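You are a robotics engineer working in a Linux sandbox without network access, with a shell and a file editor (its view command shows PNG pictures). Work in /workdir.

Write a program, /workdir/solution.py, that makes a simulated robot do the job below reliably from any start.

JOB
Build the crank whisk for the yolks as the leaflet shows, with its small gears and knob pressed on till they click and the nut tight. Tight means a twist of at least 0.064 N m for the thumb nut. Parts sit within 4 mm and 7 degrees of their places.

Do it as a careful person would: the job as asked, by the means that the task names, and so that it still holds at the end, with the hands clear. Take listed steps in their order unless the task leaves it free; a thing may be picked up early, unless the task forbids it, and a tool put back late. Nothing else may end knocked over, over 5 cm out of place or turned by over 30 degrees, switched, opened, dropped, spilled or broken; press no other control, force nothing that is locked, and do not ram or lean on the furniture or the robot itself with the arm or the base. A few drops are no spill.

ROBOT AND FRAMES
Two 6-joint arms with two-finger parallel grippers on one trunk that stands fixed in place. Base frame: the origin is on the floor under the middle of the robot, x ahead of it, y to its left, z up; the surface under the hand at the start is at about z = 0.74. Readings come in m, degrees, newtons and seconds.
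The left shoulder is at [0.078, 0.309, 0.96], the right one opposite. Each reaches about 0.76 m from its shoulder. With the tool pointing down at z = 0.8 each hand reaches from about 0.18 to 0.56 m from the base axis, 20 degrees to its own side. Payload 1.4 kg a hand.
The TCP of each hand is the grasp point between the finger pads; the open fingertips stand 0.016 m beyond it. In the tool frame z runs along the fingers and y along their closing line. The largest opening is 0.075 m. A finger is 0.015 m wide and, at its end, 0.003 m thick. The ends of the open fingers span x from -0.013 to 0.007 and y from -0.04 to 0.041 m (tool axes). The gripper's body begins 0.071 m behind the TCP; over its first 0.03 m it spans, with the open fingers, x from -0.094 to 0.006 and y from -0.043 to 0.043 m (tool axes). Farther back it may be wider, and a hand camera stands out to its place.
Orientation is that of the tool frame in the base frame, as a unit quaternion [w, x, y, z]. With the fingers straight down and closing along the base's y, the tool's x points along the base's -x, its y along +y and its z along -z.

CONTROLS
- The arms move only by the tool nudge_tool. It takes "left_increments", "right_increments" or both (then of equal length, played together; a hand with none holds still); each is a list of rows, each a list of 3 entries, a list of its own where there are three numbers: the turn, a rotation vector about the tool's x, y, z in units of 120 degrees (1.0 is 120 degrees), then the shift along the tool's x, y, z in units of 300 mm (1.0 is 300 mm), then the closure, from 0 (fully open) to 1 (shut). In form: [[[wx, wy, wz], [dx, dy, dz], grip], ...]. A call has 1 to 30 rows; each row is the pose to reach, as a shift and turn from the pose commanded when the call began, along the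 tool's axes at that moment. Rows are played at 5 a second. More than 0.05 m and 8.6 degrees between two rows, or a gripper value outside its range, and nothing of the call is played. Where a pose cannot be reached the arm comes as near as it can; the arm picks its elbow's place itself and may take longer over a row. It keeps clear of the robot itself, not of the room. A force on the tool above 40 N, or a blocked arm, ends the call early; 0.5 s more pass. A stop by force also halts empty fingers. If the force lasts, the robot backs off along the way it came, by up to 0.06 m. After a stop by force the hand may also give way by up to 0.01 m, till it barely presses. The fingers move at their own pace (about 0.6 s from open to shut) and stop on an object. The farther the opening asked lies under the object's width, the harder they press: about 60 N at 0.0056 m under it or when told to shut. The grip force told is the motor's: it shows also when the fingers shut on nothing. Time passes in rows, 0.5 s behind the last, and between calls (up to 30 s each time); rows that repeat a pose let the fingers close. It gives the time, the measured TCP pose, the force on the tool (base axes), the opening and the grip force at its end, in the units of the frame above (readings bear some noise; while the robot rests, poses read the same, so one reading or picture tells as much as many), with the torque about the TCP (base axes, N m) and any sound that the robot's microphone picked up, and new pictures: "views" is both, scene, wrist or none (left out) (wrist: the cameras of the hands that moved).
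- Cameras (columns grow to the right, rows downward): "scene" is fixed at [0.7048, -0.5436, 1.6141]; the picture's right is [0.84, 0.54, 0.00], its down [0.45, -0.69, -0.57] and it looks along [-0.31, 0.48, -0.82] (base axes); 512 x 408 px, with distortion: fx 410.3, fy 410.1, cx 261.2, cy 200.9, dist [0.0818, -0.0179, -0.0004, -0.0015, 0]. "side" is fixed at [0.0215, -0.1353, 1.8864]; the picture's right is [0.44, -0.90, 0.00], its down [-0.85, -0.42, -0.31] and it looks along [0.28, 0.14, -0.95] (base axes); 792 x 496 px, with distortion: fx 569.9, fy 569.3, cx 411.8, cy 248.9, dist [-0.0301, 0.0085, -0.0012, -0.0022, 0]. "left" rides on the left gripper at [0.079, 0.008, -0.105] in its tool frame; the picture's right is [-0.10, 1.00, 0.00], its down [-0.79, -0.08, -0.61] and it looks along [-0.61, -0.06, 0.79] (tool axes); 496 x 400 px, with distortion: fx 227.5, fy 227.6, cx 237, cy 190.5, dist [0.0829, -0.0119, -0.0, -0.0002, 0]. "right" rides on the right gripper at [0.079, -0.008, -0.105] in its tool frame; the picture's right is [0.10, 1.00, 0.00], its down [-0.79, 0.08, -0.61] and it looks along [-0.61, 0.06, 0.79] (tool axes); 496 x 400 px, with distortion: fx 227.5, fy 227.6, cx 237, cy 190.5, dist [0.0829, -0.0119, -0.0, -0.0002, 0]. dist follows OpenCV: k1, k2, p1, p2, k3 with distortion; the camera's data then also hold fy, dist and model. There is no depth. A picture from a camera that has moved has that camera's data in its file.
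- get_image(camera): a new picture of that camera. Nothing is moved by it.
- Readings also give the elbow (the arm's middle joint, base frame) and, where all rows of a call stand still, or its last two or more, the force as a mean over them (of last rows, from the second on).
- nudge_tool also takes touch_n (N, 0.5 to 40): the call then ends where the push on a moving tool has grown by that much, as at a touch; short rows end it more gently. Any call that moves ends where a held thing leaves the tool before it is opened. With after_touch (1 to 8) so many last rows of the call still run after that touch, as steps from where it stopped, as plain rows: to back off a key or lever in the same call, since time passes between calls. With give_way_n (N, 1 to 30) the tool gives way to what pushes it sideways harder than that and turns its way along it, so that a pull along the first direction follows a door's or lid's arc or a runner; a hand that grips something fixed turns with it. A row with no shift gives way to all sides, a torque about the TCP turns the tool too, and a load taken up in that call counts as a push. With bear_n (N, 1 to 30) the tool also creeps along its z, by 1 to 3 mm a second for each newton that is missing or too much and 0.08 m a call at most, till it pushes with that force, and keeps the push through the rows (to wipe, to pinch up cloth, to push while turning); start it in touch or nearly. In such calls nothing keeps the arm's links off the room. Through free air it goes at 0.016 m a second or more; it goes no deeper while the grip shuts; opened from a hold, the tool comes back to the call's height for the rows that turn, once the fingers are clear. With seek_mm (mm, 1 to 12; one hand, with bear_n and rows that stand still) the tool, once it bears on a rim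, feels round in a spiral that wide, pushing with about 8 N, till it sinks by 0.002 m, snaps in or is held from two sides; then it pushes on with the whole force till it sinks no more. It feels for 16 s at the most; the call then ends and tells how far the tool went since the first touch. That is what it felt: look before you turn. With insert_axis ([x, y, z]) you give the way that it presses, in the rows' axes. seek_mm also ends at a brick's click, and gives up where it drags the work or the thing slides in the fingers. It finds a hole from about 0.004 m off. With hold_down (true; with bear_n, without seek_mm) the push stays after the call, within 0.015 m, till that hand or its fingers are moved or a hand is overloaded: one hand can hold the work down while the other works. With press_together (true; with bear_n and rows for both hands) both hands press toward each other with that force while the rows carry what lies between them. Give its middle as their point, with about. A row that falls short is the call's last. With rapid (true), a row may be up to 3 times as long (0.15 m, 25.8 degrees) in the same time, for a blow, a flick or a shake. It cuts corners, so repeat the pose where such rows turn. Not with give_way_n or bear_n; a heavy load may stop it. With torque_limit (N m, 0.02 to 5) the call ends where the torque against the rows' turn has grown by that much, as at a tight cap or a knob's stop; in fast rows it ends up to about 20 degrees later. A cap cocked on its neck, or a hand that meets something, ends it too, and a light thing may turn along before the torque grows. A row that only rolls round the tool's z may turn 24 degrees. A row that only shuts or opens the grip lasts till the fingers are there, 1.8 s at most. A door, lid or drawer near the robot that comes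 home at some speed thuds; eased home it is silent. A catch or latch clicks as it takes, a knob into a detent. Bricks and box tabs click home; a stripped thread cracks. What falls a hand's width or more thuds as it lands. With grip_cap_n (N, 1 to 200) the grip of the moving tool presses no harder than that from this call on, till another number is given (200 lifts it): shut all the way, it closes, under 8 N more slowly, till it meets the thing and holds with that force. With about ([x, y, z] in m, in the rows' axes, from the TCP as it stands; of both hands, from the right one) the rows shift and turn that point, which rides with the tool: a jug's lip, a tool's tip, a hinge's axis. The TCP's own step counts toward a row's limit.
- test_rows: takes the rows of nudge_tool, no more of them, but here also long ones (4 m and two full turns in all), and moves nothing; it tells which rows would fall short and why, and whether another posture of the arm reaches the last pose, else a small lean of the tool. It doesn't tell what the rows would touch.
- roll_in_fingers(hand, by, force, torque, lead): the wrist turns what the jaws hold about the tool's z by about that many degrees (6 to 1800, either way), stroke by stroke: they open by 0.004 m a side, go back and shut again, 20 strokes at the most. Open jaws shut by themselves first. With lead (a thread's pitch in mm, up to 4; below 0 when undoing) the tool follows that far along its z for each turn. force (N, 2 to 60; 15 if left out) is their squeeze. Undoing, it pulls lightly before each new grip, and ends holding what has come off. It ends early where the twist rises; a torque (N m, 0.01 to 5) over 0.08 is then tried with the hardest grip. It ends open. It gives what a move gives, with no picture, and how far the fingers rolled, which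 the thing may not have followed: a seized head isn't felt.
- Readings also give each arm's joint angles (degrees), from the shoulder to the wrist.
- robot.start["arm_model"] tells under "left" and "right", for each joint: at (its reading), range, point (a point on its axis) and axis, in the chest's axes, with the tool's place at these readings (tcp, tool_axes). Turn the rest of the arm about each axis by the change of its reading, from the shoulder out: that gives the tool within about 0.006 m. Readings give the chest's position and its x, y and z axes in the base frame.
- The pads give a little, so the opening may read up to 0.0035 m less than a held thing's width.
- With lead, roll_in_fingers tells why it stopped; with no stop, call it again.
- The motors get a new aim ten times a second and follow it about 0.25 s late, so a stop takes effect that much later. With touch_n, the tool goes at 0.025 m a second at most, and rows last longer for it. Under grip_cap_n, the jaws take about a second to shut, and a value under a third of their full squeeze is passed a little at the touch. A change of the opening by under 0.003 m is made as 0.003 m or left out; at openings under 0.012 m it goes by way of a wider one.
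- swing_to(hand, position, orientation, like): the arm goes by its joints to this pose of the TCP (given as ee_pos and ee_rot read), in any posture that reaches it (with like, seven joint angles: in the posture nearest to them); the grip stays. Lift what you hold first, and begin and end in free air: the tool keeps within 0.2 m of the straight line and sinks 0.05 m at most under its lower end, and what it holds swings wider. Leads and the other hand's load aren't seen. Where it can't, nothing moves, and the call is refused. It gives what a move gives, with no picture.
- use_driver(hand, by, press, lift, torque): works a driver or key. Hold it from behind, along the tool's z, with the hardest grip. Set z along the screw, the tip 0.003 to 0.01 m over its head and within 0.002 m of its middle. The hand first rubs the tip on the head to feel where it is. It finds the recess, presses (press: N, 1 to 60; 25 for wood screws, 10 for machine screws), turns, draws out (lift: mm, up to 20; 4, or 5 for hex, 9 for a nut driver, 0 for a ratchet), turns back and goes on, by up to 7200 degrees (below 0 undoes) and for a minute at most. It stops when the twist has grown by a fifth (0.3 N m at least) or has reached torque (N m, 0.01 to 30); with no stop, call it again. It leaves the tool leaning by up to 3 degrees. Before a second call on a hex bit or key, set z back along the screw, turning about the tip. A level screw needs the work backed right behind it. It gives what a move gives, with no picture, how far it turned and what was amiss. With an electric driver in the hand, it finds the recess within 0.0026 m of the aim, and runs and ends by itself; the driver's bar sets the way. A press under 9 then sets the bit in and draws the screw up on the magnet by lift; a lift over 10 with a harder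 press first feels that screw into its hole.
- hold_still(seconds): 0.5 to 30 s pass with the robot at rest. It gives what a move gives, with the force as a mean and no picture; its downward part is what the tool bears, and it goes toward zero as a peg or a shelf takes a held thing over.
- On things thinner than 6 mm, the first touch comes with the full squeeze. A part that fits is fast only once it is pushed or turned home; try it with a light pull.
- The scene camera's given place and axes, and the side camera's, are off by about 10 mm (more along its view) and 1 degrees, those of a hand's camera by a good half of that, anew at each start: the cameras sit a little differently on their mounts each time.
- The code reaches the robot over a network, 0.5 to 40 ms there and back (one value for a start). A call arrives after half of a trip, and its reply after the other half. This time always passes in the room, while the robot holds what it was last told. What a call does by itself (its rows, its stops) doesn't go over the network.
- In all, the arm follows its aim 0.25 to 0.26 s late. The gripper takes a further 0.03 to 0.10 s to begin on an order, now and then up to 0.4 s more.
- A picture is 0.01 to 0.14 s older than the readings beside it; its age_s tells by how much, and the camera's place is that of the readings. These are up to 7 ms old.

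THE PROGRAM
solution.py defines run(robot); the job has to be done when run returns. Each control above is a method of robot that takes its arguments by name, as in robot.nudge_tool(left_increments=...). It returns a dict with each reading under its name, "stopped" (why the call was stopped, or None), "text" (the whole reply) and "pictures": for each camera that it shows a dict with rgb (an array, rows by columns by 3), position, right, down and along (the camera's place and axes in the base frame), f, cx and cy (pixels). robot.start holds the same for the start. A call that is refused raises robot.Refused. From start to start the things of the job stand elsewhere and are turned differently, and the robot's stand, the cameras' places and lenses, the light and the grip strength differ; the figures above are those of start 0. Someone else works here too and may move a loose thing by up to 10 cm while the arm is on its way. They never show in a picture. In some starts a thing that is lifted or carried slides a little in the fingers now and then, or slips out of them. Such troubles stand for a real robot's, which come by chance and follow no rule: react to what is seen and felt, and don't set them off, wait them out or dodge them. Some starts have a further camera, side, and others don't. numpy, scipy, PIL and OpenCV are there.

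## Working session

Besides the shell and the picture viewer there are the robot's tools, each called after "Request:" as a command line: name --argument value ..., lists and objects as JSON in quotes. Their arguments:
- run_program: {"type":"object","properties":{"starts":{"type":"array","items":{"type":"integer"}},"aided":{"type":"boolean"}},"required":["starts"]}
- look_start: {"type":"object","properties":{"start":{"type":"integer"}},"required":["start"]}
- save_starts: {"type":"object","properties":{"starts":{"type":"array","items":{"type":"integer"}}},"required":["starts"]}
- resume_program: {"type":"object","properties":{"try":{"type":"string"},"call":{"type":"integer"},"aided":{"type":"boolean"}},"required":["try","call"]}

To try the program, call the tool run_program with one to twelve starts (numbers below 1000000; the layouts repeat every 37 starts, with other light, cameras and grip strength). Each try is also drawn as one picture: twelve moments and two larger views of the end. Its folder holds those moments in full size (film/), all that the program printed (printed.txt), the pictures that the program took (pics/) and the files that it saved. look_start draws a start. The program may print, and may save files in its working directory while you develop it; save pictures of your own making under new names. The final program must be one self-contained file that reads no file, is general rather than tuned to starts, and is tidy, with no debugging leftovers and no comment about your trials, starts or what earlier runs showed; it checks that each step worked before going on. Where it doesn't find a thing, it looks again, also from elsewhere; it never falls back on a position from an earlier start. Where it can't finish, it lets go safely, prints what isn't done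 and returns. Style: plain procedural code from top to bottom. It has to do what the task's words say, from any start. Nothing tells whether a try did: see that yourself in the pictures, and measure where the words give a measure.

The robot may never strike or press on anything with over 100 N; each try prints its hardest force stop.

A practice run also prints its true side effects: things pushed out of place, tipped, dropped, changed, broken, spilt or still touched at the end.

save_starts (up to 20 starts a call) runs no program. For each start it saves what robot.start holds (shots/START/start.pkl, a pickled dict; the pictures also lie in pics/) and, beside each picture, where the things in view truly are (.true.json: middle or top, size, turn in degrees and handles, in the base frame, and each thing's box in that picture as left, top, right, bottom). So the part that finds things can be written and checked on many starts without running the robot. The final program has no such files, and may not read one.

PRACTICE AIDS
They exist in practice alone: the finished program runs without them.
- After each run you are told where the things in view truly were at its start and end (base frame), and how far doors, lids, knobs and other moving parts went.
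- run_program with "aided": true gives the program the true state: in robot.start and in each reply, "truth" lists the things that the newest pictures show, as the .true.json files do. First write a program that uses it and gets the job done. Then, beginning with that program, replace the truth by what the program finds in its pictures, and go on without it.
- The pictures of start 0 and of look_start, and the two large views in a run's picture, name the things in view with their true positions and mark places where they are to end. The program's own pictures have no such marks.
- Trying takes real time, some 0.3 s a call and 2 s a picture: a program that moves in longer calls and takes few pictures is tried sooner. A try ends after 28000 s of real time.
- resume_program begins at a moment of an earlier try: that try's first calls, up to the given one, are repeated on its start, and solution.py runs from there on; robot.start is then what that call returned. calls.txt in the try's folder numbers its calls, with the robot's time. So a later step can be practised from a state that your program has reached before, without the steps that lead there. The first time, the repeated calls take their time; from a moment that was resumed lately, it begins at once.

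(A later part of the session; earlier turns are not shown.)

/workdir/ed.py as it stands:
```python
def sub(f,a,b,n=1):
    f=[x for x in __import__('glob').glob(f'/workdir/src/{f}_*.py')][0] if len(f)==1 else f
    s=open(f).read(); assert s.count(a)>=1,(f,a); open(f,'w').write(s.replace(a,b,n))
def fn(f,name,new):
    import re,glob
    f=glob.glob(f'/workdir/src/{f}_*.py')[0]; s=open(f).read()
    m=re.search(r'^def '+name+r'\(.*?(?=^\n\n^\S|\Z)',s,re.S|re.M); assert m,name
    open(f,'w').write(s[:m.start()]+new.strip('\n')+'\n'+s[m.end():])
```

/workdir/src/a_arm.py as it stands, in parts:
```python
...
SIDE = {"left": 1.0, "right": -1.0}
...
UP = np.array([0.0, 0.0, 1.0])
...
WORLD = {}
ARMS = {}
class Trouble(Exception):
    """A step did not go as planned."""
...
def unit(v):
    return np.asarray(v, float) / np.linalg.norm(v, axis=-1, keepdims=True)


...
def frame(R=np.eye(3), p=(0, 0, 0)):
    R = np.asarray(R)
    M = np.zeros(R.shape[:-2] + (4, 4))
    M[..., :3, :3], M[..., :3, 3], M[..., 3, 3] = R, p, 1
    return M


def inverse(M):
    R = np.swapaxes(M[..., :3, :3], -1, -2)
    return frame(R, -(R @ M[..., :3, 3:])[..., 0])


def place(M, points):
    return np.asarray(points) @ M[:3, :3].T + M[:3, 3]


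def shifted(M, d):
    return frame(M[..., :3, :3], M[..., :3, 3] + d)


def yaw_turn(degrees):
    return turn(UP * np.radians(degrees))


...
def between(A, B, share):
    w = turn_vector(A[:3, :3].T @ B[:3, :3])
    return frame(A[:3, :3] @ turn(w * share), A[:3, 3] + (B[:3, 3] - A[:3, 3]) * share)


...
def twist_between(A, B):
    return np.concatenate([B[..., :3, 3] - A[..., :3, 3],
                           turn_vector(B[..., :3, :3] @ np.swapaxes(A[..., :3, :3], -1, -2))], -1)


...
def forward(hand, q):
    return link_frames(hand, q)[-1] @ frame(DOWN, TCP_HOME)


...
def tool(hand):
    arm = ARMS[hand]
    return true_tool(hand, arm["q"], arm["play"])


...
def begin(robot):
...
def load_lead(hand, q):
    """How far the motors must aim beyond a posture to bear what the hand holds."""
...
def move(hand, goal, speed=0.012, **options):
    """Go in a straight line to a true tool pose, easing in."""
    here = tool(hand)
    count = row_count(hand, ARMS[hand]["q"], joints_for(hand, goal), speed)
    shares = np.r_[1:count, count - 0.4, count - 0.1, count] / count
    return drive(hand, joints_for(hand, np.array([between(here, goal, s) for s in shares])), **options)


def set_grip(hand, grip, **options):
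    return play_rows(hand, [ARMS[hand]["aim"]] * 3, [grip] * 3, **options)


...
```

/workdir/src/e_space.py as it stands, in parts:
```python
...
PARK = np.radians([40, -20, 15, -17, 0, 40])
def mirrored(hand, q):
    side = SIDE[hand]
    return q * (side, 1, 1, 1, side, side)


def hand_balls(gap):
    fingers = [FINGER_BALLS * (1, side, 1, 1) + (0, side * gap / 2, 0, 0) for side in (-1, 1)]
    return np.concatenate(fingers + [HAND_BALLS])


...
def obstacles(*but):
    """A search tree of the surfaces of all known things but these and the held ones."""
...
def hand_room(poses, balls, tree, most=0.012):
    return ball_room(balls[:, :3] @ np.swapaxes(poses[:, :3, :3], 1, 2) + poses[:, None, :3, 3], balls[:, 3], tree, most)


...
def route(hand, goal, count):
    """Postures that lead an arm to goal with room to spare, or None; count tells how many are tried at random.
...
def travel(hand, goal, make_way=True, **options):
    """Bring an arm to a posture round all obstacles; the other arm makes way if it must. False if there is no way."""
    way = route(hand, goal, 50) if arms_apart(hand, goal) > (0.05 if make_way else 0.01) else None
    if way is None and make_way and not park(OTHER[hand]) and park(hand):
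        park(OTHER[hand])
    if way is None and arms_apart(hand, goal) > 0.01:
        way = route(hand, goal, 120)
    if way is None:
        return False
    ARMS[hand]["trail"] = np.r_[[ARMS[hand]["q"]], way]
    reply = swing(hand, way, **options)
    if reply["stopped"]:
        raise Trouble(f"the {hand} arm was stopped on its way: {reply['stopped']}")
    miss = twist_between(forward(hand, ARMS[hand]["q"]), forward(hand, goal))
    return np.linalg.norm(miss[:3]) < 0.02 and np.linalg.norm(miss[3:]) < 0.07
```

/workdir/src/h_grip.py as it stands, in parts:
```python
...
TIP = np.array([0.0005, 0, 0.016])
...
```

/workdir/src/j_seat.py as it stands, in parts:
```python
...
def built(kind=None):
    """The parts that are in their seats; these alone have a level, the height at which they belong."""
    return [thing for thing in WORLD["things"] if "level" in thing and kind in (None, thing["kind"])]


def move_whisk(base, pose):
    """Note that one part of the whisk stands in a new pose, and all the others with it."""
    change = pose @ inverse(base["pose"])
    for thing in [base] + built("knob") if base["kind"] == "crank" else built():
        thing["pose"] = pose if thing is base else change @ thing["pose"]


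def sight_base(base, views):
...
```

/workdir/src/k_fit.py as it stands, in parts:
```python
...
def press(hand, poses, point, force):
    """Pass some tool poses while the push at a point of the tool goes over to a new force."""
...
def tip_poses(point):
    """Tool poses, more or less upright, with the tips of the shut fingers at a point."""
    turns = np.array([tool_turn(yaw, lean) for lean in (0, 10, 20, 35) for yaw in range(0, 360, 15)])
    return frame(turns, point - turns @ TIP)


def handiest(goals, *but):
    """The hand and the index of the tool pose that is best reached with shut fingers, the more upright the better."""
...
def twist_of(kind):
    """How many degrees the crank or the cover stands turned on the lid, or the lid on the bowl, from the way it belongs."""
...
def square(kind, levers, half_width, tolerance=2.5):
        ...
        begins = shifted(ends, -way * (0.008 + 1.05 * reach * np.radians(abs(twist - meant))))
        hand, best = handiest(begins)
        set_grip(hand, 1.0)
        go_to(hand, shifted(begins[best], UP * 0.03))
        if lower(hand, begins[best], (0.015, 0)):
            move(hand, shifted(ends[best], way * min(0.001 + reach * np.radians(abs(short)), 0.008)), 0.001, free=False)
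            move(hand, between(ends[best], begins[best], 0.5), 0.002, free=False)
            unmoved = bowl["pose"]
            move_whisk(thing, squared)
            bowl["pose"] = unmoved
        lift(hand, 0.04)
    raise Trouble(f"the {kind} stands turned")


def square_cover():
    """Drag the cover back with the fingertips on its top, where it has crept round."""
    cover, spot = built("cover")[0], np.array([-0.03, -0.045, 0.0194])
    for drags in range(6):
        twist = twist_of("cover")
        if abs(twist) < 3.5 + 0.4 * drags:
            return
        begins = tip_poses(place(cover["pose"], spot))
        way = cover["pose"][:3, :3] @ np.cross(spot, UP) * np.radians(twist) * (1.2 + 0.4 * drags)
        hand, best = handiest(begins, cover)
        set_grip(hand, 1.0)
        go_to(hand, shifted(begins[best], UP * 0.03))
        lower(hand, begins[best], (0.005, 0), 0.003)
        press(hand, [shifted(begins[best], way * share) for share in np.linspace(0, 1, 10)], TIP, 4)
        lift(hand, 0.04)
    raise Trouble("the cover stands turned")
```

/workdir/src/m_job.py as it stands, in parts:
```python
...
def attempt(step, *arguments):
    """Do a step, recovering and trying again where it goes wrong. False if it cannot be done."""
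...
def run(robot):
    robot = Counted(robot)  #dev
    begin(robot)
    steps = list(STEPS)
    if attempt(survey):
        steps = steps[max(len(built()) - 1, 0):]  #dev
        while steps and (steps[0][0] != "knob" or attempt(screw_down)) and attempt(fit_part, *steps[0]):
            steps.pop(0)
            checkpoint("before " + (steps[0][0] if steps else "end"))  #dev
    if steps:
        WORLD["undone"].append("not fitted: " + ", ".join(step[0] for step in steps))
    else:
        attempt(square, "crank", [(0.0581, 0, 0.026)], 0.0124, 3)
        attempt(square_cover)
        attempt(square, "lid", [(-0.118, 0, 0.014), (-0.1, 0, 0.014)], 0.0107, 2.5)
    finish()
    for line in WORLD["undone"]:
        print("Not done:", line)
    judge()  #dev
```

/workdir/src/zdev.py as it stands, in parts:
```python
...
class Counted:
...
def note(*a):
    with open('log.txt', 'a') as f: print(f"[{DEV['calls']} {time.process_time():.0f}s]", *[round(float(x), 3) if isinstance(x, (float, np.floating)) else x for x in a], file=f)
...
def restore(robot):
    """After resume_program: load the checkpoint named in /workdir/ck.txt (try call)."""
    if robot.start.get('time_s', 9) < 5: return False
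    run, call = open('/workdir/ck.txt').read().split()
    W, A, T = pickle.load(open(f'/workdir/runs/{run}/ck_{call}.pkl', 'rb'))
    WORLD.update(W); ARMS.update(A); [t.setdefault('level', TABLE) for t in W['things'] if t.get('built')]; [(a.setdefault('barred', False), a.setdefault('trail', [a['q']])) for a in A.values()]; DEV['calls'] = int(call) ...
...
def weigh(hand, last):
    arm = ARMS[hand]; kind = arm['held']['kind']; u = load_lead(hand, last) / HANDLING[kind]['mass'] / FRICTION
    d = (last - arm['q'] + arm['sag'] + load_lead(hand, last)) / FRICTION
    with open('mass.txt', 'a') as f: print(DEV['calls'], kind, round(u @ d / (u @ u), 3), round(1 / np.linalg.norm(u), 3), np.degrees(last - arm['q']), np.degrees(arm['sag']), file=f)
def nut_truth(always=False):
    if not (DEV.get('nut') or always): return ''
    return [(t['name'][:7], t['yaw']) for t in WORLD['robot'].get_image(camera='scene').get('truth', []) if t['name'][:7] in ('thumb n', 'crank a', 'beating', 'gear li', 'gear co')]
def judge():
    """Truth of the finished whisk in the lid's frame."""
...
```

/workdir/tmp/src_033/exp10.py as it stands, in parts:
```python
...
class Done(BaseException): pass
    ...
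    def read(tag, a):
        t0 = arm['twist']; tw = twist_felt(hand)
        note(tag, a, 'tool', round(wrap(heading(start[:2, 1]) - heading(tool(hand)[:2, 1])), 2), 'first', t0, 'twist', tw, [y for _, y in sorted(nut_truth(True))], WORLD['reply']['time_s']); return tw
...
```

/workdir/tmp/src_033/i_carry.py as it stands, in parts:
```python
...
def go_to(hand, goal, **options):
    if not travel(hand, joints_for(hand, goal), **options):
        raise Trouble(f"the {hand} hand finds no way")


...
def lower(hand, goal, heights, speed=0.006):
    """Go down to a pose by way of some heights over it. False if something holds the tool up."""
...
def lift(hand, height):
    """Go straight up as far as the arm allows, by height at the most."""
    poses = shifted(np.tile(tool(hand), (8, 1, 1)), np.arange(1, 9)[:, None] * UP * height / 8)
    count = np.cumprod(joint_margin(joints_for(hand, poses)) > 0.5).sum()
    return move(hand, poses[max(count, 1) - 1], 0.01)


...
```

```bash
cd /workdir; W=230 ./L 034_start34 | grep -v "base "
```

```text
== 034_start34
[898 1s] restored 033_start34 898
[923 2s] crank twist 3.729 [('beating', -177.0), ('gear li', -173.0), ('gear co', -165.0), ('crank a', 135.0), ('thumb n', -146.0)]
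[943 4s] crank twist 2.22 [('beating', -177.0), ('gear li', -173.0), ('gear co', -165.0), ('crank a', 134.0), ('thumb n', -146.0)]
[952 6s] cover twist 8.727 1.296 [('beating', -177.0), ('gear li', -173.0), ('gear co', -165.0), ('crank a', 134.0), ('thumb n', -146.0)]
[974 7s] cover twist 8.331 1.431 [('beating', -177.0), ('gear li', -173.0), ('gear co', -165.0), ('crank a', 134.0), ('thumb n', -146.0)]
[994 9s] cover twist 7.67 1.323 [('beating', -177.0), ('gear li', -173.0), ('gear co', -165.0), ('crank a', 134.0), ('thumb n', -146.0)]
[1012 10s] cover twist 7.514 1.475 [('beating', -177.0), ('gear li', -173.0), ('gear co', -165.0), ('crank a', 134.0), ('thumb n', -146.0)]
[1054 12s] cover twist 7.688 1.47 [('beating', -177.0), ('gear li', -173.0), ('gear co', -165.0), ('crank a', 133.0), ('thumb n', -146.0)]
[1074 14s] cover twist 7.508 1.372 [('beating', -177.0), ('gear li', -173.0), ('gear co', -166.0), ('crank a', 133.0), ('thumb n', -146.0)]
[1085 14s] TROUBLE the cover stands turned ['attempt', 'square_cover']
[1096 15s] cover twist 6.492 1.374 [('beating', -177.0), ('gear li', -173.0), ('gear co', -166.0), ('crank a', 133.0), ('thumb n', -146.0)]
[1114 17s] cover twist 7.027 1.349 [('beating', -177.0), ('gear li', -173.0), ('gear co', -166.0), ('crank a', 133.0), ('thumb n', -146.0)]
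[1132 18s] cover twist 7.381 1.386 [('beating', -177.0), ('gear li', -173.0), ('gear co', -166.0), ('crank a', 133.0), ('thumb n', -146.0)]
[1162 19s] no view 1 ['left', 'right']
[1174 19s] no view 1.3 ['left', 'right']
[1190 19s] no view 1.7 ['left', 'right']
[1190 19s] TROUBLE no camera can get a view ['attempt', 'square_cover', 'twist_of', 'close_views', 'peer']
[1209 19s] no view 1 ['left', 'right']
[1223 19s] no view 1.3 ['left', 'right']
[1239 20s] no view 1.7 ['left', 'right']
[1239 20s] TROUBLE no camera can get a view ['attempt', 'square_cover', 'twist_of', 'close_views', 'peer']
[1252 22s] cover twist 6.303 1.404 [('beating', -177.0), ('gear li', -173.0), ('gear co', -166.0), ('crank a', 133.0), ('thumb n', -146.0)]
[1294 24s] cover twist 6.589 1.463 [('beating', -177.0), ('gear li', -173.0), ('gear co', -166.0), ('crank a', 133.0), ('thumb n', -146.0)]
[1328 26s] cover twist 6.659 1.37 [('beating', -177.0), ('gear li', -173.0), ('gear co', -166.0), ('crank a', 133.0), ('thumb n', -146.0)]
[1348 28s] cover twist 7.325 1.428 [('beating', -177.0), ('gear li', -173.0), ('gear co', -166.0), ('crank a', 133.0), ('thumb n', -146.0)]
[1368 30s] cover twist 7.545 1.447 [('beating', -177.0), ('gear li', -173.0), ('gear co', -167.0), ('crank a', 133.0), ('thumb n', -146.0)]
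[1388 32s] cover twist 5.45 1.41 [('beating', -177.0), ('gear li', -173.0), ('gear co', -167.0), ('crank a', 133.0), ('thumb n', -146.0)]
[1401 35s] lid twist 5.173 0.95 [('beating', -177.0), ('gear li', -173.0), ('gear co', -167.0), ('crank a', 133.0), ('thumb n', -146.0)]
[1429 39s] lid twist 1.132 0.938 [('beating', -177.0), ('gear li', -176.0), ('gear co', -170.0), ('crank a', 130.0), ('thumb n', -150.0)]
[1443 39s] JUDGE ('beate', -21, -16, 56, -85, 0) ('beate', 21, -15, 56, 179, 2) ('lid', -27, 0, 117, 1, 0) ('gear', -1, 25, 119, -41, 0) ('cover', 1, 1, 110, 7, 0) ('arm', 14, 5, 138, -53, 2) ('gear', -21, -16, 102, -54, 0) ('gear
```

```bash
cd /workdir; cat > t.py <<'E'
from ed import *
sub('e','''    miss = twist_between(forward(hand, ARMS[hand]["q"]), forward(hand, goal))
    return np.linalg.norm(miss[:3]) < 0.02 and np.linalg.norm(miss[3:]) < 0.07
''','''    miss = twist_between(forward(hand, arm["q"]), forward(hand, goal))
    if np.linalg.norm(miss[:3]) > 0.01 and not arm["barred"]:
        note("RESYNC", hand, 1000 * miss[:3], np.degrees(miss[3:]), np.degrees(arm["sag"]))  #dev
        arm.update(aim=arm["q"] + load_lead(hand, arm["q"]), sag=np.zeros(6))
    return np.linalg.norm(miss[:3]) < 0.02 and np.linalg.norm(miss[3:]) < 0.07
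''')
sub('e','''    way = route(hand, goal, 50) if''','''    arm = ARMS[hand]
    way = route(hand, goal, 50) if''')
sub('e','''    ARMS[hand]["trail"] = np.r_[[ARMS[hand]["q"]], way]''','''    arm["trail"] = np.r_[[arm["q"]], way]''')
sub('k','''        press(hand, [shifted(begins[best], way * share) for share in np.linspace(0, 1, 10)], TIP, 4)
''','''        note("  drag", hand, 1000 * (tool(hand) - begins[best])[:3, 3], 1000 * way)  #dev
        press(hand, [begins[best]], TIP, 6)
        note("  drag", hand, 1000 * (tool(hand) - begins[best])[:3, 3])  #dev
        press(hand, [shifted(begins[best], way * share) for share in np.linspace(0, 1, 10)], TIP, 6)
        note("  drag", hand, 1000 * (tool(hand) - begins[best])[:3, 3], nut_truth(True))  #dev
''')
sub('k','for drags in range(6):','for drags in range(4):')
E
python3 t.py; sed -i 's/BARRED/BARRED\\|RESYNC/' B; cat > src/exp12.py <<'E'
def run(robot):
    robot = Counted(robot); begin(robot); restore(robot); WORLD['failures']=0
    for h in SIDE:
        travel(h, mirrored(h, PARK)); travel(h, mirrored(h, PARK)+.1)
    try: square_cover()
    except Trouble as e: note('T', e)
    judge()
E
./build.sh src/zdev.py src/exp12.py
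```

```text
2876 solution.py
```

Request:
resume_program --try "033_start34" --call 898 --aided true

```text
start 34: the program ran to its end; ended at 1980 s after 109 calls; force stops 0; side effects: none; picture: runs/035_start34/film.png
truly, at the start (base frame, m): beating bowl middle [0.464, 0.206, 0.784], turned -88.0 degrees; wire beater middle [0.434, 0.564, 0.763], turned -170.0 degrees; wire beater middle [0.308, 0.546, 0.755], turned 178.0 degrees; gear lid middle [0.557, 0.433, 0.789], turned 91.0 degrees; drive gear middle [0.526, -0.265, 0.772], turned 36.0 degrees; gear cover middle [0.582, 0.0, 0.766], turned -170.0 degrees; crank arm middle [0.585, 0.152, 0.75], turned 73.0 degrees; small gear middle [0.369, -0.061, 0.758], turned -81.0 degrees; small gear middle [0.275, -0.001, 0.748], turned 140.0 degrees; thumb nut middle [0.317, -0.135, 0.757], turned -174.0 degrees; crank knob middle [0.643, -0.239, 0.752], turned 40.0 degrees; gear board middle [0.47, -0.11, 0.745], turned -92.0 degrees; beater board middle [0.463, 0.432, 0.753], turned -95.0 degrees
truly, at the end (base frame, m): beating bowl middle [0.349, 0.105, 0.784], turned -177.0 degrees; gear lid middle [0.375, 0.107, 0.857], turned -173.0 degrees; drive gear middle [0.352, 0.079, 0.859], turned 146.0 degrees; gear cover middle [0.347, 0.103, 0.85], turned -165.0 degrees; crank arm middle [0.335, 0.097, 0.878], turned 135.0 degrees; small gear middle [0.367, 0.123, 0.842], turned 129.0 degrees; small gear middle [0.325, 0.116, 0.842], turned -56.0 degrees; thumb nut middle [0.352, 0.079, 0.893], turned -146.0 degrees; crank knob middle [0.311, 0.121, 0.891], turned 171.0 degrees; gear board middle [0.47, -0.11, 0.745], turned -92.0 degrees; beater board middle [0.463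, 0.432, 0.753], turned -95.0 degrees
```

```bash
cd /workdir; W=230 ./L 035_start34 | grep -v "base "
```

```text
== 035_start34
[898 0s] restored 033_start34 898
[906 1s] RESYNC right [-8.89 -0.65 -12.93] [5.1 -7.35 0.11] [-0.19 -0.3 -0.58 0.29 0.41 -0.02]
[917 2s] cover twist 8.107 1.452 [('beating', -177.0), ('gear li', -173.0), ('gear co', -165.0), ('crank a', 135.0), ('thumb n', -146.0)]
[926 3s] drag left [-0.43 0.26 1.5 ] [8.71 -2.91 0.04]
[928 3s] drag left [-0.39 1.3 0.98]
[931 3s] drag left [0.52 0.85 0.94] [('beating', -177.0), ('gear li', -173.0), ('gear co', -165.0), ('crank a', 135.0), ('thumb n', -146.0)]
[940 4s] cover twist 7.505 1.285 [('beating', -177.0), ('gear li', -173.0), ('gear co', -165.0), ('crank a', 135.0), ('thumb n', -146.0)]
[949 5s] drag left [0.65 0.47 0.72] [10.72 -3.7 0.05]
[951 5s] drag left [0.48 0.99 0.32]
[954 5s] drag left [1.52 0.92 0.32] [('beating', -177.0), ('gear li', -173.0), ('gear co', -165.0), ('crank a', 135.0), ('thumb n', -146.0)]
[965 6s] cover twist 7.587 1.322 [('beating', -177.0), ('gear li', -173.0), ('gear co', -165.0), ('crank a', 135.0), ('thumb n', -146.0)]
[974 7s] drag left [2.08 -0.86 1.75] [13.55 -4.65 0.06]
[976 7s] drag left [2.02 0.64 0.95]
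[979 7s] drag left [3.35 -0.22 0.92] [('beating', -177.0), ('gear li', -173.0), ('gear co', -165.0), ('crank a', 135.0), ('thumb n', -146.0)]
[990 8s] cover twist 8.13 1.432 [('beating', -177.0), ('gear li', -173.0), ('gear co', -165.0), ('crank a', 135.0), ('thumb n', -146.0)]
[997 9s] drag left [1.28 -0.63 1.4 ] [17.46 -5.86 0.08]
[999 9s] drag left [1.56 0.49 0.78]
[1002 9s] drag left [3.4 -0.2 0.57] [('beating', -177.0), ('gear li', -173.0), ('gear co', -165.0), ('crank a', 135.0), ('thumb n', -146.0)]
[1004 9s] T the cover stands turned
[1007 9s] JUDGE ('lid', -26, -1, 117, 4, 0) ('gear', -2, 26, 119, -37, 0) ('cover', 2, 2, 110, 12, 0) ('arm', 14, 7, 138, -48, 2) ('gear', -19, -17, 102, -54, 2) ('gear', 23, -12, 102, 121, 3) ('nut', -2, 26, 153, 31, 0) ('knob', 
```

```bash
cd /workdir; cat > t.py <<'E'
from ed import *
s=open('src/k_fit.py').read()
s=s[:s.index('def square_cover(')].rstrip('\n')+'\n'
open('src/k_fit.py','w').write(s)
fn('k','square','''
def square(kind, levers, half_width, tolerance):
    """Push the crank, the cover or the lid back where it has crept round, with shut fingers. levers are places on it,
    just under the top of a handle of some half width."""
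    bowl, thing, balls = built("bowl")[0], built(kind)[0], hand_balls(0.0)
    reach, short, meant = np.linalg.norm(levers[0][:2]), 0.0, None
    for _ in range(14):
        twist = twist_of(kind)
        if abs(twist) < tolerance:
            return
        if meant == 0:
            short, tolerance = (short + twist if short * twist >= 0 else 0.0), min(tolerance + 0.8, max(tolerance, 6))
        meant = twist - np.clip(twist, -22, 22)
        squared = thing["pose"] @ frame(yaw_turn(meant - twist))
        way = np.sign(twist) * squared[:3, :3] @ unit(np.cross(levers[0], UP))
        ends = np.concatenate([tip_poses(place(squared, lever)) for lever in levers])
        for M in ends:
            centres = place(M, balls[:, :3]) - place(M, TIP)
            M[:3, 3] -= way * (half_width + (centres @ way + balls[:, 3])[centres[:, 2] < 0.0105].max())
        ends = ends[hand_room(ends, balls, obstacles(thing, *built("knob"))) > 0.001]
        begins = shifted(ends, -way * (0.008 + 1.05 * reach * np.radians(abs(twist - meant))))
        hand, best = handiest(begins)
        set_grip(hand, 1.0)
        go_to(hand, shifted(begins[best], UP * 0.03))
        if lower(hand, begins[best], (0.015, 0)):
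            move(hand, shifted(ends[best], way * min(0.001 + reach * np.radians(abs(short)), 0.008)), 0.001, free=False)
            note("  push", hand, 1000 * (tool(hand) - ends[best])[:3, 3] @ way, short)  #dev
            move(hand, between(ends[best], begins[best], 0.5), 0.002, free=False)
            unmoved = bowl["pose"]
            move_whisk(thing, squared)
            bowl["pose"] = unmoved
        lift(hand, 0.04)
    raise Trouble(f"the {kind} stands turned")
''')
fn('j','move_whisk','''
def move_whisk(base, pose):
    """Note that one part of the whisk stands in a new pose, and with it all that it bears or holds fast."""
    change = pose @ inverse(base["pose"])
    for thing in {"crank": [base] + built("knob"), "cover": [base]}.get(base["kind"], built()):
        thing["pose"] = pose if thing is base else change @ thing["pose"]
''')
sub('m','attempt(square_cover)','attempt(square, "cover", [(0, 0.025, 0.025)], 0.017, 4)')
E
python3 t.py; cat > src/exp12.py <<'E'
def run(robot):
    robot = Counted(robot); begin(robot); restore(robot); WORLD['failures']=0
    for h in SIDE:
        travel(h, mirrored(h, PARK)); travel(h, mirrored(h, PARK)+.1)
    attempt(square, "cover", [(0, 0.025, 0.025)], 0.017, 4)
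    attempt(square, "crank", [(0.0581, 0, 0.026)], 0.0124, 3)
    attempt(square, "lid", [(-0.118, 0, 0.014), (-0.1, 0, 0.014)], 0.0107, 2.5)
    global CRANK_TURN
    CRANK_TURN = 10
    attempt(square, "crank", [(0.04, 0, -0.007), (0.03, 0, -0.007)], 0.0075, 10)
    judge()
E
./build.sh src/zdev.py src/exp12.py
```

```text
2859 solution.py
```

Request:
resume_program --try "033_start34" --call 898 --aided true

```text
start 34: the program ran to its end; ended at 2167 s after 241 calls; force stops 0; side effects: none; picture: runs/036_start34/film.png
truly, at the start (base frame, m): beating bowl middle [0.464, 0.206, 0.784], turned -88.0 degrees; wire beater middle [0.434, 0.564, 0.763], turned -170.0 degrees; wire beater middle [0.308, 0.546, 0.755], turned 178.0 degrees; gear lid middle [0.557, 0.433, 0.789], turned 91.0 degrees; drive gear middle [0.526, -0.265, 0.772], turned 36.0 degrees; gear cover middle [0.582, 0.0, 0.766], turned -170.0 degrees; crank arm middle [0.585, 0.152, 0.75], turned 73.0 degrees; small gear middle [0.369, -0.061, 0.758], turned -81.0 degrees; small gear middle [0.275, -0.001, 0.748], turned 140.0 degrees; thumb nut middle [0.317, -0.135, 0.757], turned -174.0 degrees; crank knob middle [0.643, -0.239, 0.752], turned 40.0 degrees; gear board middle [0.47, -0.11, 0.745], turned -92.0 degrees; beater board middle [0.463, 0.432, 0.753], turned -95.0 degrees
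truly, at the end (base frame, m): beating bowl middle [0.349, 0.105, 0.784], turned -177.0 degrees; gear lid middle [0.375, 0.106, 0.857], turned -176.0 degrees; drive gear middle [0.351, 0.078, 0.859], turned 143.0 degrees; gear cover middle [0.347, 0.103, 0.85], turned -174.0 degrees; crank arm middle [0.326, 0.075, 0.878], turned -173.0 degrees; small gear middle [0.369, 0.121, 0.842], turned 129.0 degrees; small gear middle [0.326, 0.117, 0.842], turned -56.0 degrees; thumb nut middle [0.351, 0.079, 0.893], turned -149.0 degrees; crank knob middle [0.293, 0.071, 0.891], turned -137.0 degrees; gear board middle [0.47, -0.11, 0.745], turned -92.0 degrees
```

```bash
cd /workdir; W=230 ./L 036_start34 | grep -v "base "
```

```text
== 036_start34
[898 0s] restored 033_start34 898
[906 1s] RESYNC right [-8.89 -0.55 -12.43] [5.11 -7.51 0.13] [-0.19 -0.3 -0.58 0.29 0.41 -0.02]
[917 3s] cover twist 7.859 1.433 [('beating', -177.0), ('gear li', -173.0), ('gear co', -165.0), ('crank a', 135.0), ('thumb n', -146.0)]
[926 3s] push left -2.322 0.0
[937 5s] cover twist 6.966 1.295 [('beating', -177.0), ('gear li', -173.0), ('gear co', -166.0), ('crank a', 135.0), ('thumb n', -146.0)]
[948 5s] push left -1.886 6.966
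[961 7s] cover twist 6.314 1.35 [('beating', -177.0), ('gear li', -173.0), ('gear co', -166.0), ('crank a', 135.0), ('thumb n', -146.0)]
[970 7s] push left 0.579 13.28
[981 9s] cover twist 2.158 1.455 [('beating', -177.0), ('gear li', -173.0), ('gear co', -171.0), ('crank a', 135.0), ('thumb n', -146.0)]
[994 11s] crank twist 4.017 [('beating', -177.0), ('gear li', -173.0), ('gear co', -171.0), ('crank a', 135.0), ('thumb n', -146.0)]
[1009 11s] push left 0.273 0.0
[1020 14s] crank twist 2.043 [('beating', -177.0), ('gear li', -173.0), ('gear co', -171.0), ('crank a', 134.0), ('thumb n', -146.0)]
[1033 18s] lid twist 5.195 0.854 [('beating', -177.0), ('gear li', -173.0), ('gear co', -171.0), ('crank a', 134.0), ('thumb n', -146.0)]
[1042 18s] push left -3.372 0.0
[1063 21s] lid twist 1.402 0.924 [('beating', -177.0), ('gear li', -176.0), ('gear co', -174.0), ('crank a', 131.0), ('thumb n', -149.0)]
[1070 23s] crank twist -62.989 [('beating', -177.0), ('gear li', -176.0), ('gear co', -174.0), ('crank a', 131.0), ('thumb n', -149.0)]
[1081 23s] push left -1.356 0.0
[1092 25s] crank twist -43.89 [('beating', -177.0), ('gear li', -176.0), ('gear co', -174.0), ('crank a', 149.0), ('thumb n', -149.0)]
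[1103 25s] push left -2.423 0.0
[1114 27s] crank twist -26.037 [('beating', -177.0), ('gear li', -176.0), ('gear co', -174.0), ('crank a', 168.0), ('thumb n', -149.0)]
[1125 28s] push left -1.643 0.0
[1136 30s] crank twist -9.126 [('beating', -177.0), ('gear li', -176.0), ('gear co', -174.0), ('crank a', -173.0), ('thumb n', -149.0)]
[1139 30s] JUDGE ('beate', -21, -15, 56, -85, 0) ('beate', 21, -14, 56, 179, 2) ('lid', -26, 0, 117, 1, 0) ('gear', -1, 27, 119, -40, 0) ('cover', 2, 2, 110, 3, 0) ('arm', 25, 29, 138, 4, 2) ('gear', -21, -15, 102, -54, 0) ('gear'
```

```bash
cd /workdir && ./build.sh src/zdev.py && wc -l solution.py && python -c "import ast;ast.parse(open('solution.py').read())" && cat src/l_nut.py && cat src/m_job.py && cat ck.txt
```

```text
2848 solution.py
2848 solution.py


def spun(start, degrees, turned=0.0):
    """A tool pose on the nut, turned clockwise round it, and lowered as far as the nut sinks when it is turned so far."""
    R, axis = yaw_turn(-degrees), place(start, NUT_FOOT)
    return frame(R, axis - R @ axis - UP * PITCH * min(turned, THREAD) / 360) @ start


def free_arc(hand, start, nut):
    """How many degrees back and on the tool can turn round the nut."""
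    ends = []
    for way in (-1, 1):
        poses = np.array([spun(start, way * angle, turned) for angle in range(5, 225, 5) for turned in (0, THREAD)])
        q = joints_for(hand, poses)
        free = (joint_margin(q) > 1) & (np.abs(q[:, 5]) < JOINT_HIGH[5] - 0.05) & (body_room(hand, q) > 0.01)
        free &= ball_room(*arm_balls(hand, q), obstacles(), 0.01) > 0.005
        free &= hand_room(poses, HAND_BALLS, obstacles(nut)) > 0.005
        ends.append(way * 5 * (np.cumprod(free).sum() // 2))
    return ends


def nut_grip(nut, foot):
    """The hand and the tool pose for the longest strokes round a nut whose foot is at some place, and their arc."""
    options = []
    for hand in SIDE:
        for lean in (0, 6, -6, 12, -12, 20, -20):
            turns = np.array([tool_turn(yaw, lean) for yaw in range(0, 360, 10)])
            poses = frame(turns, foot - turns @ NUT_FOOT)
            costs = with_leeway(pose_costs(hand, poses, opening("nut"), 0.025, obstacles(nut)), 2)
            if np.isfinite(costs).any():
                first, last = free_arc(hand, poses[costs.argmin()], nut)
                merit = np.log(last - first + 1) - abs(lean) / 14 + 0.3 * WORLD["failures"] * WORLD["random"].random()
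                options += [(merit, hand, poses[costs.argmin()], first, last)] * int(last - first >= 40)
    if not options:
        raise Trouble("there is no room to turn the nut")
    note("nut grip", [(o[1][0], round(angle_between(o[2][:3, 2], -UP)), o[3], o[4], round(o[0], 2)) for o in options])  #dev
    return max(options, key=lambda option: option[0])[1:]


def twist_felt(hand):
    """The torque against a clockwise turn, as a mean over some readings."""
    twists = []
    for _ in range(4):
        take_readings(WORLD["robot"].hold_still(seconds=0.5), hand)
        twists.append(ARMS[hand]["twist"])
    return np.mean(twists)


def angle_of(hand, start, near):
    """How many degrees the tool has turned clockwise from a pose, given about how many it is."""
    return near + wrap(heading(start[:2, 1]) - heading(tool(hand)[:2, 1]) - near)


def tighten(hand, start, angles, turned, enough):
    """Bear down hard, so that the lid keeps still, and twist on through some angles till the torque is enough.
    True if it got so. The twist is then taken off, without turning the nut back."""
    for angle in angles:
        press(hand, [spun(start, angle, turned)], NUT_FOOT, 2.5 * NUT_PUSH)
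        twist = twist_felt(hand)
        note("  tighten", angle, angle_of(hand, start, angle), twist, enough, nut_truth())  #dev
        if twist > enough:
            break
    press(hand, [spun(start, angle_of(hand, start, angle), turned)], NUT_FOOT, 2.5 * NUT_PUSH)
    return twist > enough


def release_nut(hand, pose):
    press(hand, [pose], NUT_FOOT, 0)
    set_grip(hand, grip_for(opening("nut")), grip_cap_n=200)


def grip_nut(hand, pose):
    """Take the nut where it sits on its stud, softly at first."""
    width = HANDLING["nut"]["width"] / 1000
    settle(hand, pose, 0.0008)
    shut_on(hand, width, grip_cap_n=15)
    set_grip(hand, 1.0, grip_cap_n=200)
    note("  grip nut", 1000 * (tool(hand) - pose)[:3, 3], 1000 * ARMS[hand]["gap"])  #dev
    if abs(ARMS[hand]["gap"] - width) > 0.004 or np.linalg.norm((tool(hand) - pose)[:3, 3]) > 0.007:
        raise Trouble("the nut is not between the fingers")


def run_down(hand, nut, start, first, last):
    """Turn the nut stroke by stroke, pushing down to keep the whisk still. True once it is tight: it has met
    its stop, with NUT_TWIST more torque than it took while it ran freely."""
    arm, angle, stops, running = ARMS[hand], 0.0, 0, [0.035]
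    for strokes in range(200):
        turned = nut["turned"]
        if turned > THREAD + 1080 or last - first < 20:
            break
        if angle > last - 4 or not strokes:
            release_nut(hand, spun(start, angle, turned))
            drive(hand, joints_for(hand, np.array([spun(start, a, turned) for a in np.r_[angle:first:-6, first]])), free=False)
            angle = first = angle_of(hand, start, (angle + first) / 2) + 3 if arm["barred"] else first
            grip_nut(hand, spun(start, angle, turned))
        press(hand, [spun(start, angle, turned)], NUT_FOOT, NUT_PUSH)
        step = np.clip((THREAD - 30 - turned) / 24, 1, 6)
        turns = step * np.arange(1, 1 + np.clip((last - angle + 2) // step, 1, 24))
        poses = np.array([spun(start, angle + t, turned + t) for t in turns])
        way = joints_for(hand, poses)
        push = np.array([push_lead(hand, q, place(M, NUT_FOOT), NUT_PUSH) for q, M in zip(way, poses)])
        stopped = drive(hand, way, push, free=False, rest=0, torque_limit=0.1)["stopped"]
        reached, tight = angle + turns[-1], False
        note("  turn", round(turned), round(angle), round(angle_of(hand, start, reached)), arm["twist"], round(1000 * (tool(hand) - start)[2, 3], 1), stopped, nut_truth())  #dev
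        if arm["barred"] and not stopped:
            reached = last = angle_of(hand, start, reached)
        elif stopped or THREAD - 5 < turned + turns[-1] < THREAD + 60:
            stops += 1
            reached = angle_of(hand, start, reached)
            angles = np.arange(reached, max(min(reached + 9, last + 2), reached + 2.5), 0.6)
            enough = np.mean(running) + max(NUT_TWIST - 0.01 * max(stops - 7, 0), 0.075)
            tight = tighten(hand, start, angles, turned + reached - angle, enough)
            reached = angle_of(hand, start, reached)
        elif turned + turns[-1] < THREAD - 90:
            stops, running = 0, running + [arm["twist"]]
        angle, nut["turned"] = reached, turned + reached - angle
        if tight:
            note("  screwed", nut["turned"], arm["twist"], nut_truth())  #dev
            return True
    return False


def nut_height(nut, lid):
    """How far the nut is seen to sit over the end of its thread."""
    if not any(sight_part(nut, lid) for _ in range(3)):
        raise Lost("the nut is not to be seen on its stud")
    return (inverse(lid["pose"]) @ nut["pose"])[2, 3] - 0.0675


def screw_down():
    """Screw the nut tight from wherever it sits on its stud."""
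    nut, lid = built("nut")[0], built("lid")[0]
    turned = THREAD - 360 * nut_height(nut, lid) / PITCH
    if abs(nut.setdefault("turned", 0.0) - turned) > 720:
        nut["turned"] = np.clip(turned, 0, THREAD - 60)
    hand, start, first, last = nut_grip(nut, place(lid["pose"], in_mm(*POST, 67.5)[:3, 3]) + UP * PITCH * THREAD / 360)
    if not (park(OTHER[hand]) or park(hand) and park(OTHER[hand])):
        raise Trouble("the other arm cannot make way")
    set_grip(hand, grip_for(opening("nut")))
    go_to(hand, shifted(start, UP * 0.025))
    if not lower(hand, spun(start, 0, nut["turned"]), (0.012, 0)):
        raise Trouble("the fingers do not get round the nut")
    try:
        tight = run_down(hand, nut, start, first, last)
    finally:
        release_nut(hand, spun(start, angle_of(hand, start, (first + last) / 2), nut["turned"]))
        nut["pose"] = lid["pose"] @ in_mm(*POST, 67.5 + 1000 * PITCH * max(THREAD - nut["turned"], 0) / 360)
        lift(hand, 0.04)
    if not tight or nut_height(nut, lid) > 0.002:
        raise Trouble("the nut is not tight")


# The leaflet's steps: each part, the part that bears it, and its seat on that one.
STEPS = [("beater", "bowl", in_mm(*at, 7)) for at in SOCKETS] + [("lid", "bowl", in_mm(0, 0, 78))] \
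    + [("small gear", "lid", in_mm(*at, 15.5)) for at in SOCKETS] \
    + [("drive gear", "lid", in_mm(*POST, 15)), ("cover", "lid", in_mm(0, 0, 15)),
       ("crank", "lid", in_mm(*POST, 51.5, CRANK_TURN)), ("nut", "lid", in_mm(*POST, 73.2)),
       ("knob", "crank", in_mm(58.1, 0, 3.3))]
CLICKING = ("small gear", "knob")


def stand_bowl():
    """Find the bowl, and move it if it is not in a good place for the work. Beaters that stand in it ride along."""
    for _ in range(6):
        bowl = loose("bowl")
        views = inspect(bowl)
        if views:
            plan = plan_bowl(bowl) if not bowl.get("shifts") and WORLD["failures"] < 5 else None
            if plan is None:
                bowl["level"] = level_at(bowl["pose"][None, :3, 3])[0]
                for beater, (_, _, seat) in zip(built("beater"), STEPS):
                    beater.update(pose=bowl["pose"] @ seat, level=bowl["level"] + seat[2, 3])
                return
            hand, grasp, pose = plan
            if room_for(bowl, pose):
                pick(hand, bowl, grasp, views)
                put(hand, pose)
                bowl["shifts"] = 1
    raise Trouble("the bowl is not to be seen")


def give_up_place():
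    """Count the bowl as loose again if it is still open and has got too far away to turn the nut in. True if so."""
    bowl = built("bowl")[0]
    post = place(bowl["pose"], np.r_[POST, 0] / 1000)
    if built("lid") or min(reach_of(hand, post) for hand in SIDE) < 0.445:
        return False
    for beater in built("beater"):
        beater["pose"] = shifted(beater["pose"], -UP)
    del bowl["level"]
    bowl["shifts"] = 0
    return True


def seen_seated(thing, base, seat):
    """Whether close pictures show a part in its seat; it is looked at from new sides while they don't."""
    return any(sight_part(thing, base) and (np.abs(seat_error(thing, base, seat)) < (3.5, 3, 7, 6)).all() for _ in range(3))


def fit_part(kind, bearer, seat):
    """One step of the leaflet."""
    if not built("bowl"):
        stand_bowl()
    base = built(bearer)[0]
    held = [hand for hand in SIDE if ARMS[hand]["held"] is not None]
    if kind == "knob" and not held:
        square("crank", [(0.045, 0, -0.007), (0.035, 0, -0.007)], 0.0075, 10)
    hand = held[0] if held else fetch(kind, base["pose"] @ seat)
    thing = ARMS[hand]["held"]
    line_up(hand, base, seat)
    checkpoint("over " + kind)  #dev
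    WORLD["clicked"] = False
    for spread in (0.002, 0.0035):
        aim(hand, base, seat)
        if insert(hand, base, seat, spread) < 3:
            break
    else:
        raise Trouble(f"the {kind} does not go into its seat")
    if kind in CLICKING and angle_between(tool(hand)[:3, 2], -UP) < 38:
        click_home(hand, ARMS[hand]["hold"][:3, 3])
    let_go(hand)
    thing["level"] = base["level"] + seat[2, 3]
    lift(hand, 0.04)
    seated = seen_seated(thing, base, seat)
    for _ in range(2):
        if kind in CLICKING and not WORLD["clicked"]:
            tamp(thing)
            seated = seen_seated(thing, base, seat)
    note("check", kind, seated, seat_error(thing, base, seat))  #dev
    if not seated or (kind in CLICKING and not WORLD["clicked"]):
        WORLD["undone"].append(f"the {kind} may not be home")


def back_off(hand):
    """Lift a hand clear of what it may touch. If it has lost a part, returns its kind and where that was."""
    arm, loss = ARMS[hand], None
    play_rows(hand, [arm["aim"]], [arm["grip"]])
    thing = arm["held"]
    if thing is not None and not still_held(hand):
        loss = thing["kind"], spot_of(thing["kind"], tool(hand) @ arm["hold"])
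        let_go(hand)
        forget(thing)
    if posture_room(hand, arm["q"][None], other=False)[0] < 0.02:
        lift(hand, 0.05)
    return loss


def recover(trouble):
    """Get the hands free and clear after a step has gone wrong, and look for what was lost."""
    losses = [back_off(hand) for hand in SIDE]
    if isinstance(trouble, Lost) and (find_whisk() < 0.02 or not give_up_place()) and not built("nut"):
        return
    for hand in SIDE:
        if ARMS[hand]["held"] is not None:
            put_aside(hand)
    for loss in filter(None, losses):
        seek(*loss)
    if "place" in WORLD:
        recheck(WORLD.pop("place"), 0.03, age=60)


def attempt(step, *arguments):
    """Do a step, recovering and trying again where it goes wrong. False if it cannot be done."""
    trouble = None
    for WORLD["failures"] in range(12):
        try:
            if trouble is not None:
                recover(trouble)
            step(*arguments)
            return True
        except Exception as error:
            trouble = error
            note("TROUBLE", error, [l.split(", in ")[-1] for l in traceback.format_exc().split("\n") if "File" in l])  #dev
            if not isinstance(error, Trouble): note("CRASH", traceback.format_exc())  #dev
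    WORLD["undone"].append(str(trouble))
    return False


def finish():
    """Leave both hands empty and clear of the work."""
    for hand in ("left", "right", "left"):
        for set_free in (put_aside, put_aside, put_here):
            try:
                back_off(hand)
                if ARMS[hand]["held"] is not None:
                    set_free(hand)
                park(hand)
                break
            except Exception as error:
                WORLD["undone"].append(str(error))


def run(robot):
    robot = Counted(robot)  #dev
    begin(robot)
    steps = list(STEPS)
    if attempt(survey):
        steps = steps[max(len(built()) - 1, 0):]  #dev
        while steps and (steps[0][0] != "knob" or attempt(screw_down)) and attempt(fit_part, *steps[0]):
            steps.pop(0)
            checkpoint("before " + (steps[0][0] if steps else "end"))  #dev
    if steps:
        WORLD["undone"].append("not fitted: " + ", ".join(step[0] for step in steps))
    else:
        attempt(square, "crank", [(0.0581, 0, 0.026)], 0.0124, 3)
        attempt(square, "cover", [(0, 0.025, 0.025)], 0.017, 4)
        attempt(square, "lid", [(-0.118, 0, 0.014), (-0.1, 0, 0.014)], 0.0107, 2.5)
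    finish()
    for line in WORLD["undone"]:
        print("Not done:", line)
    judge()  #dev
033_start34 898
```

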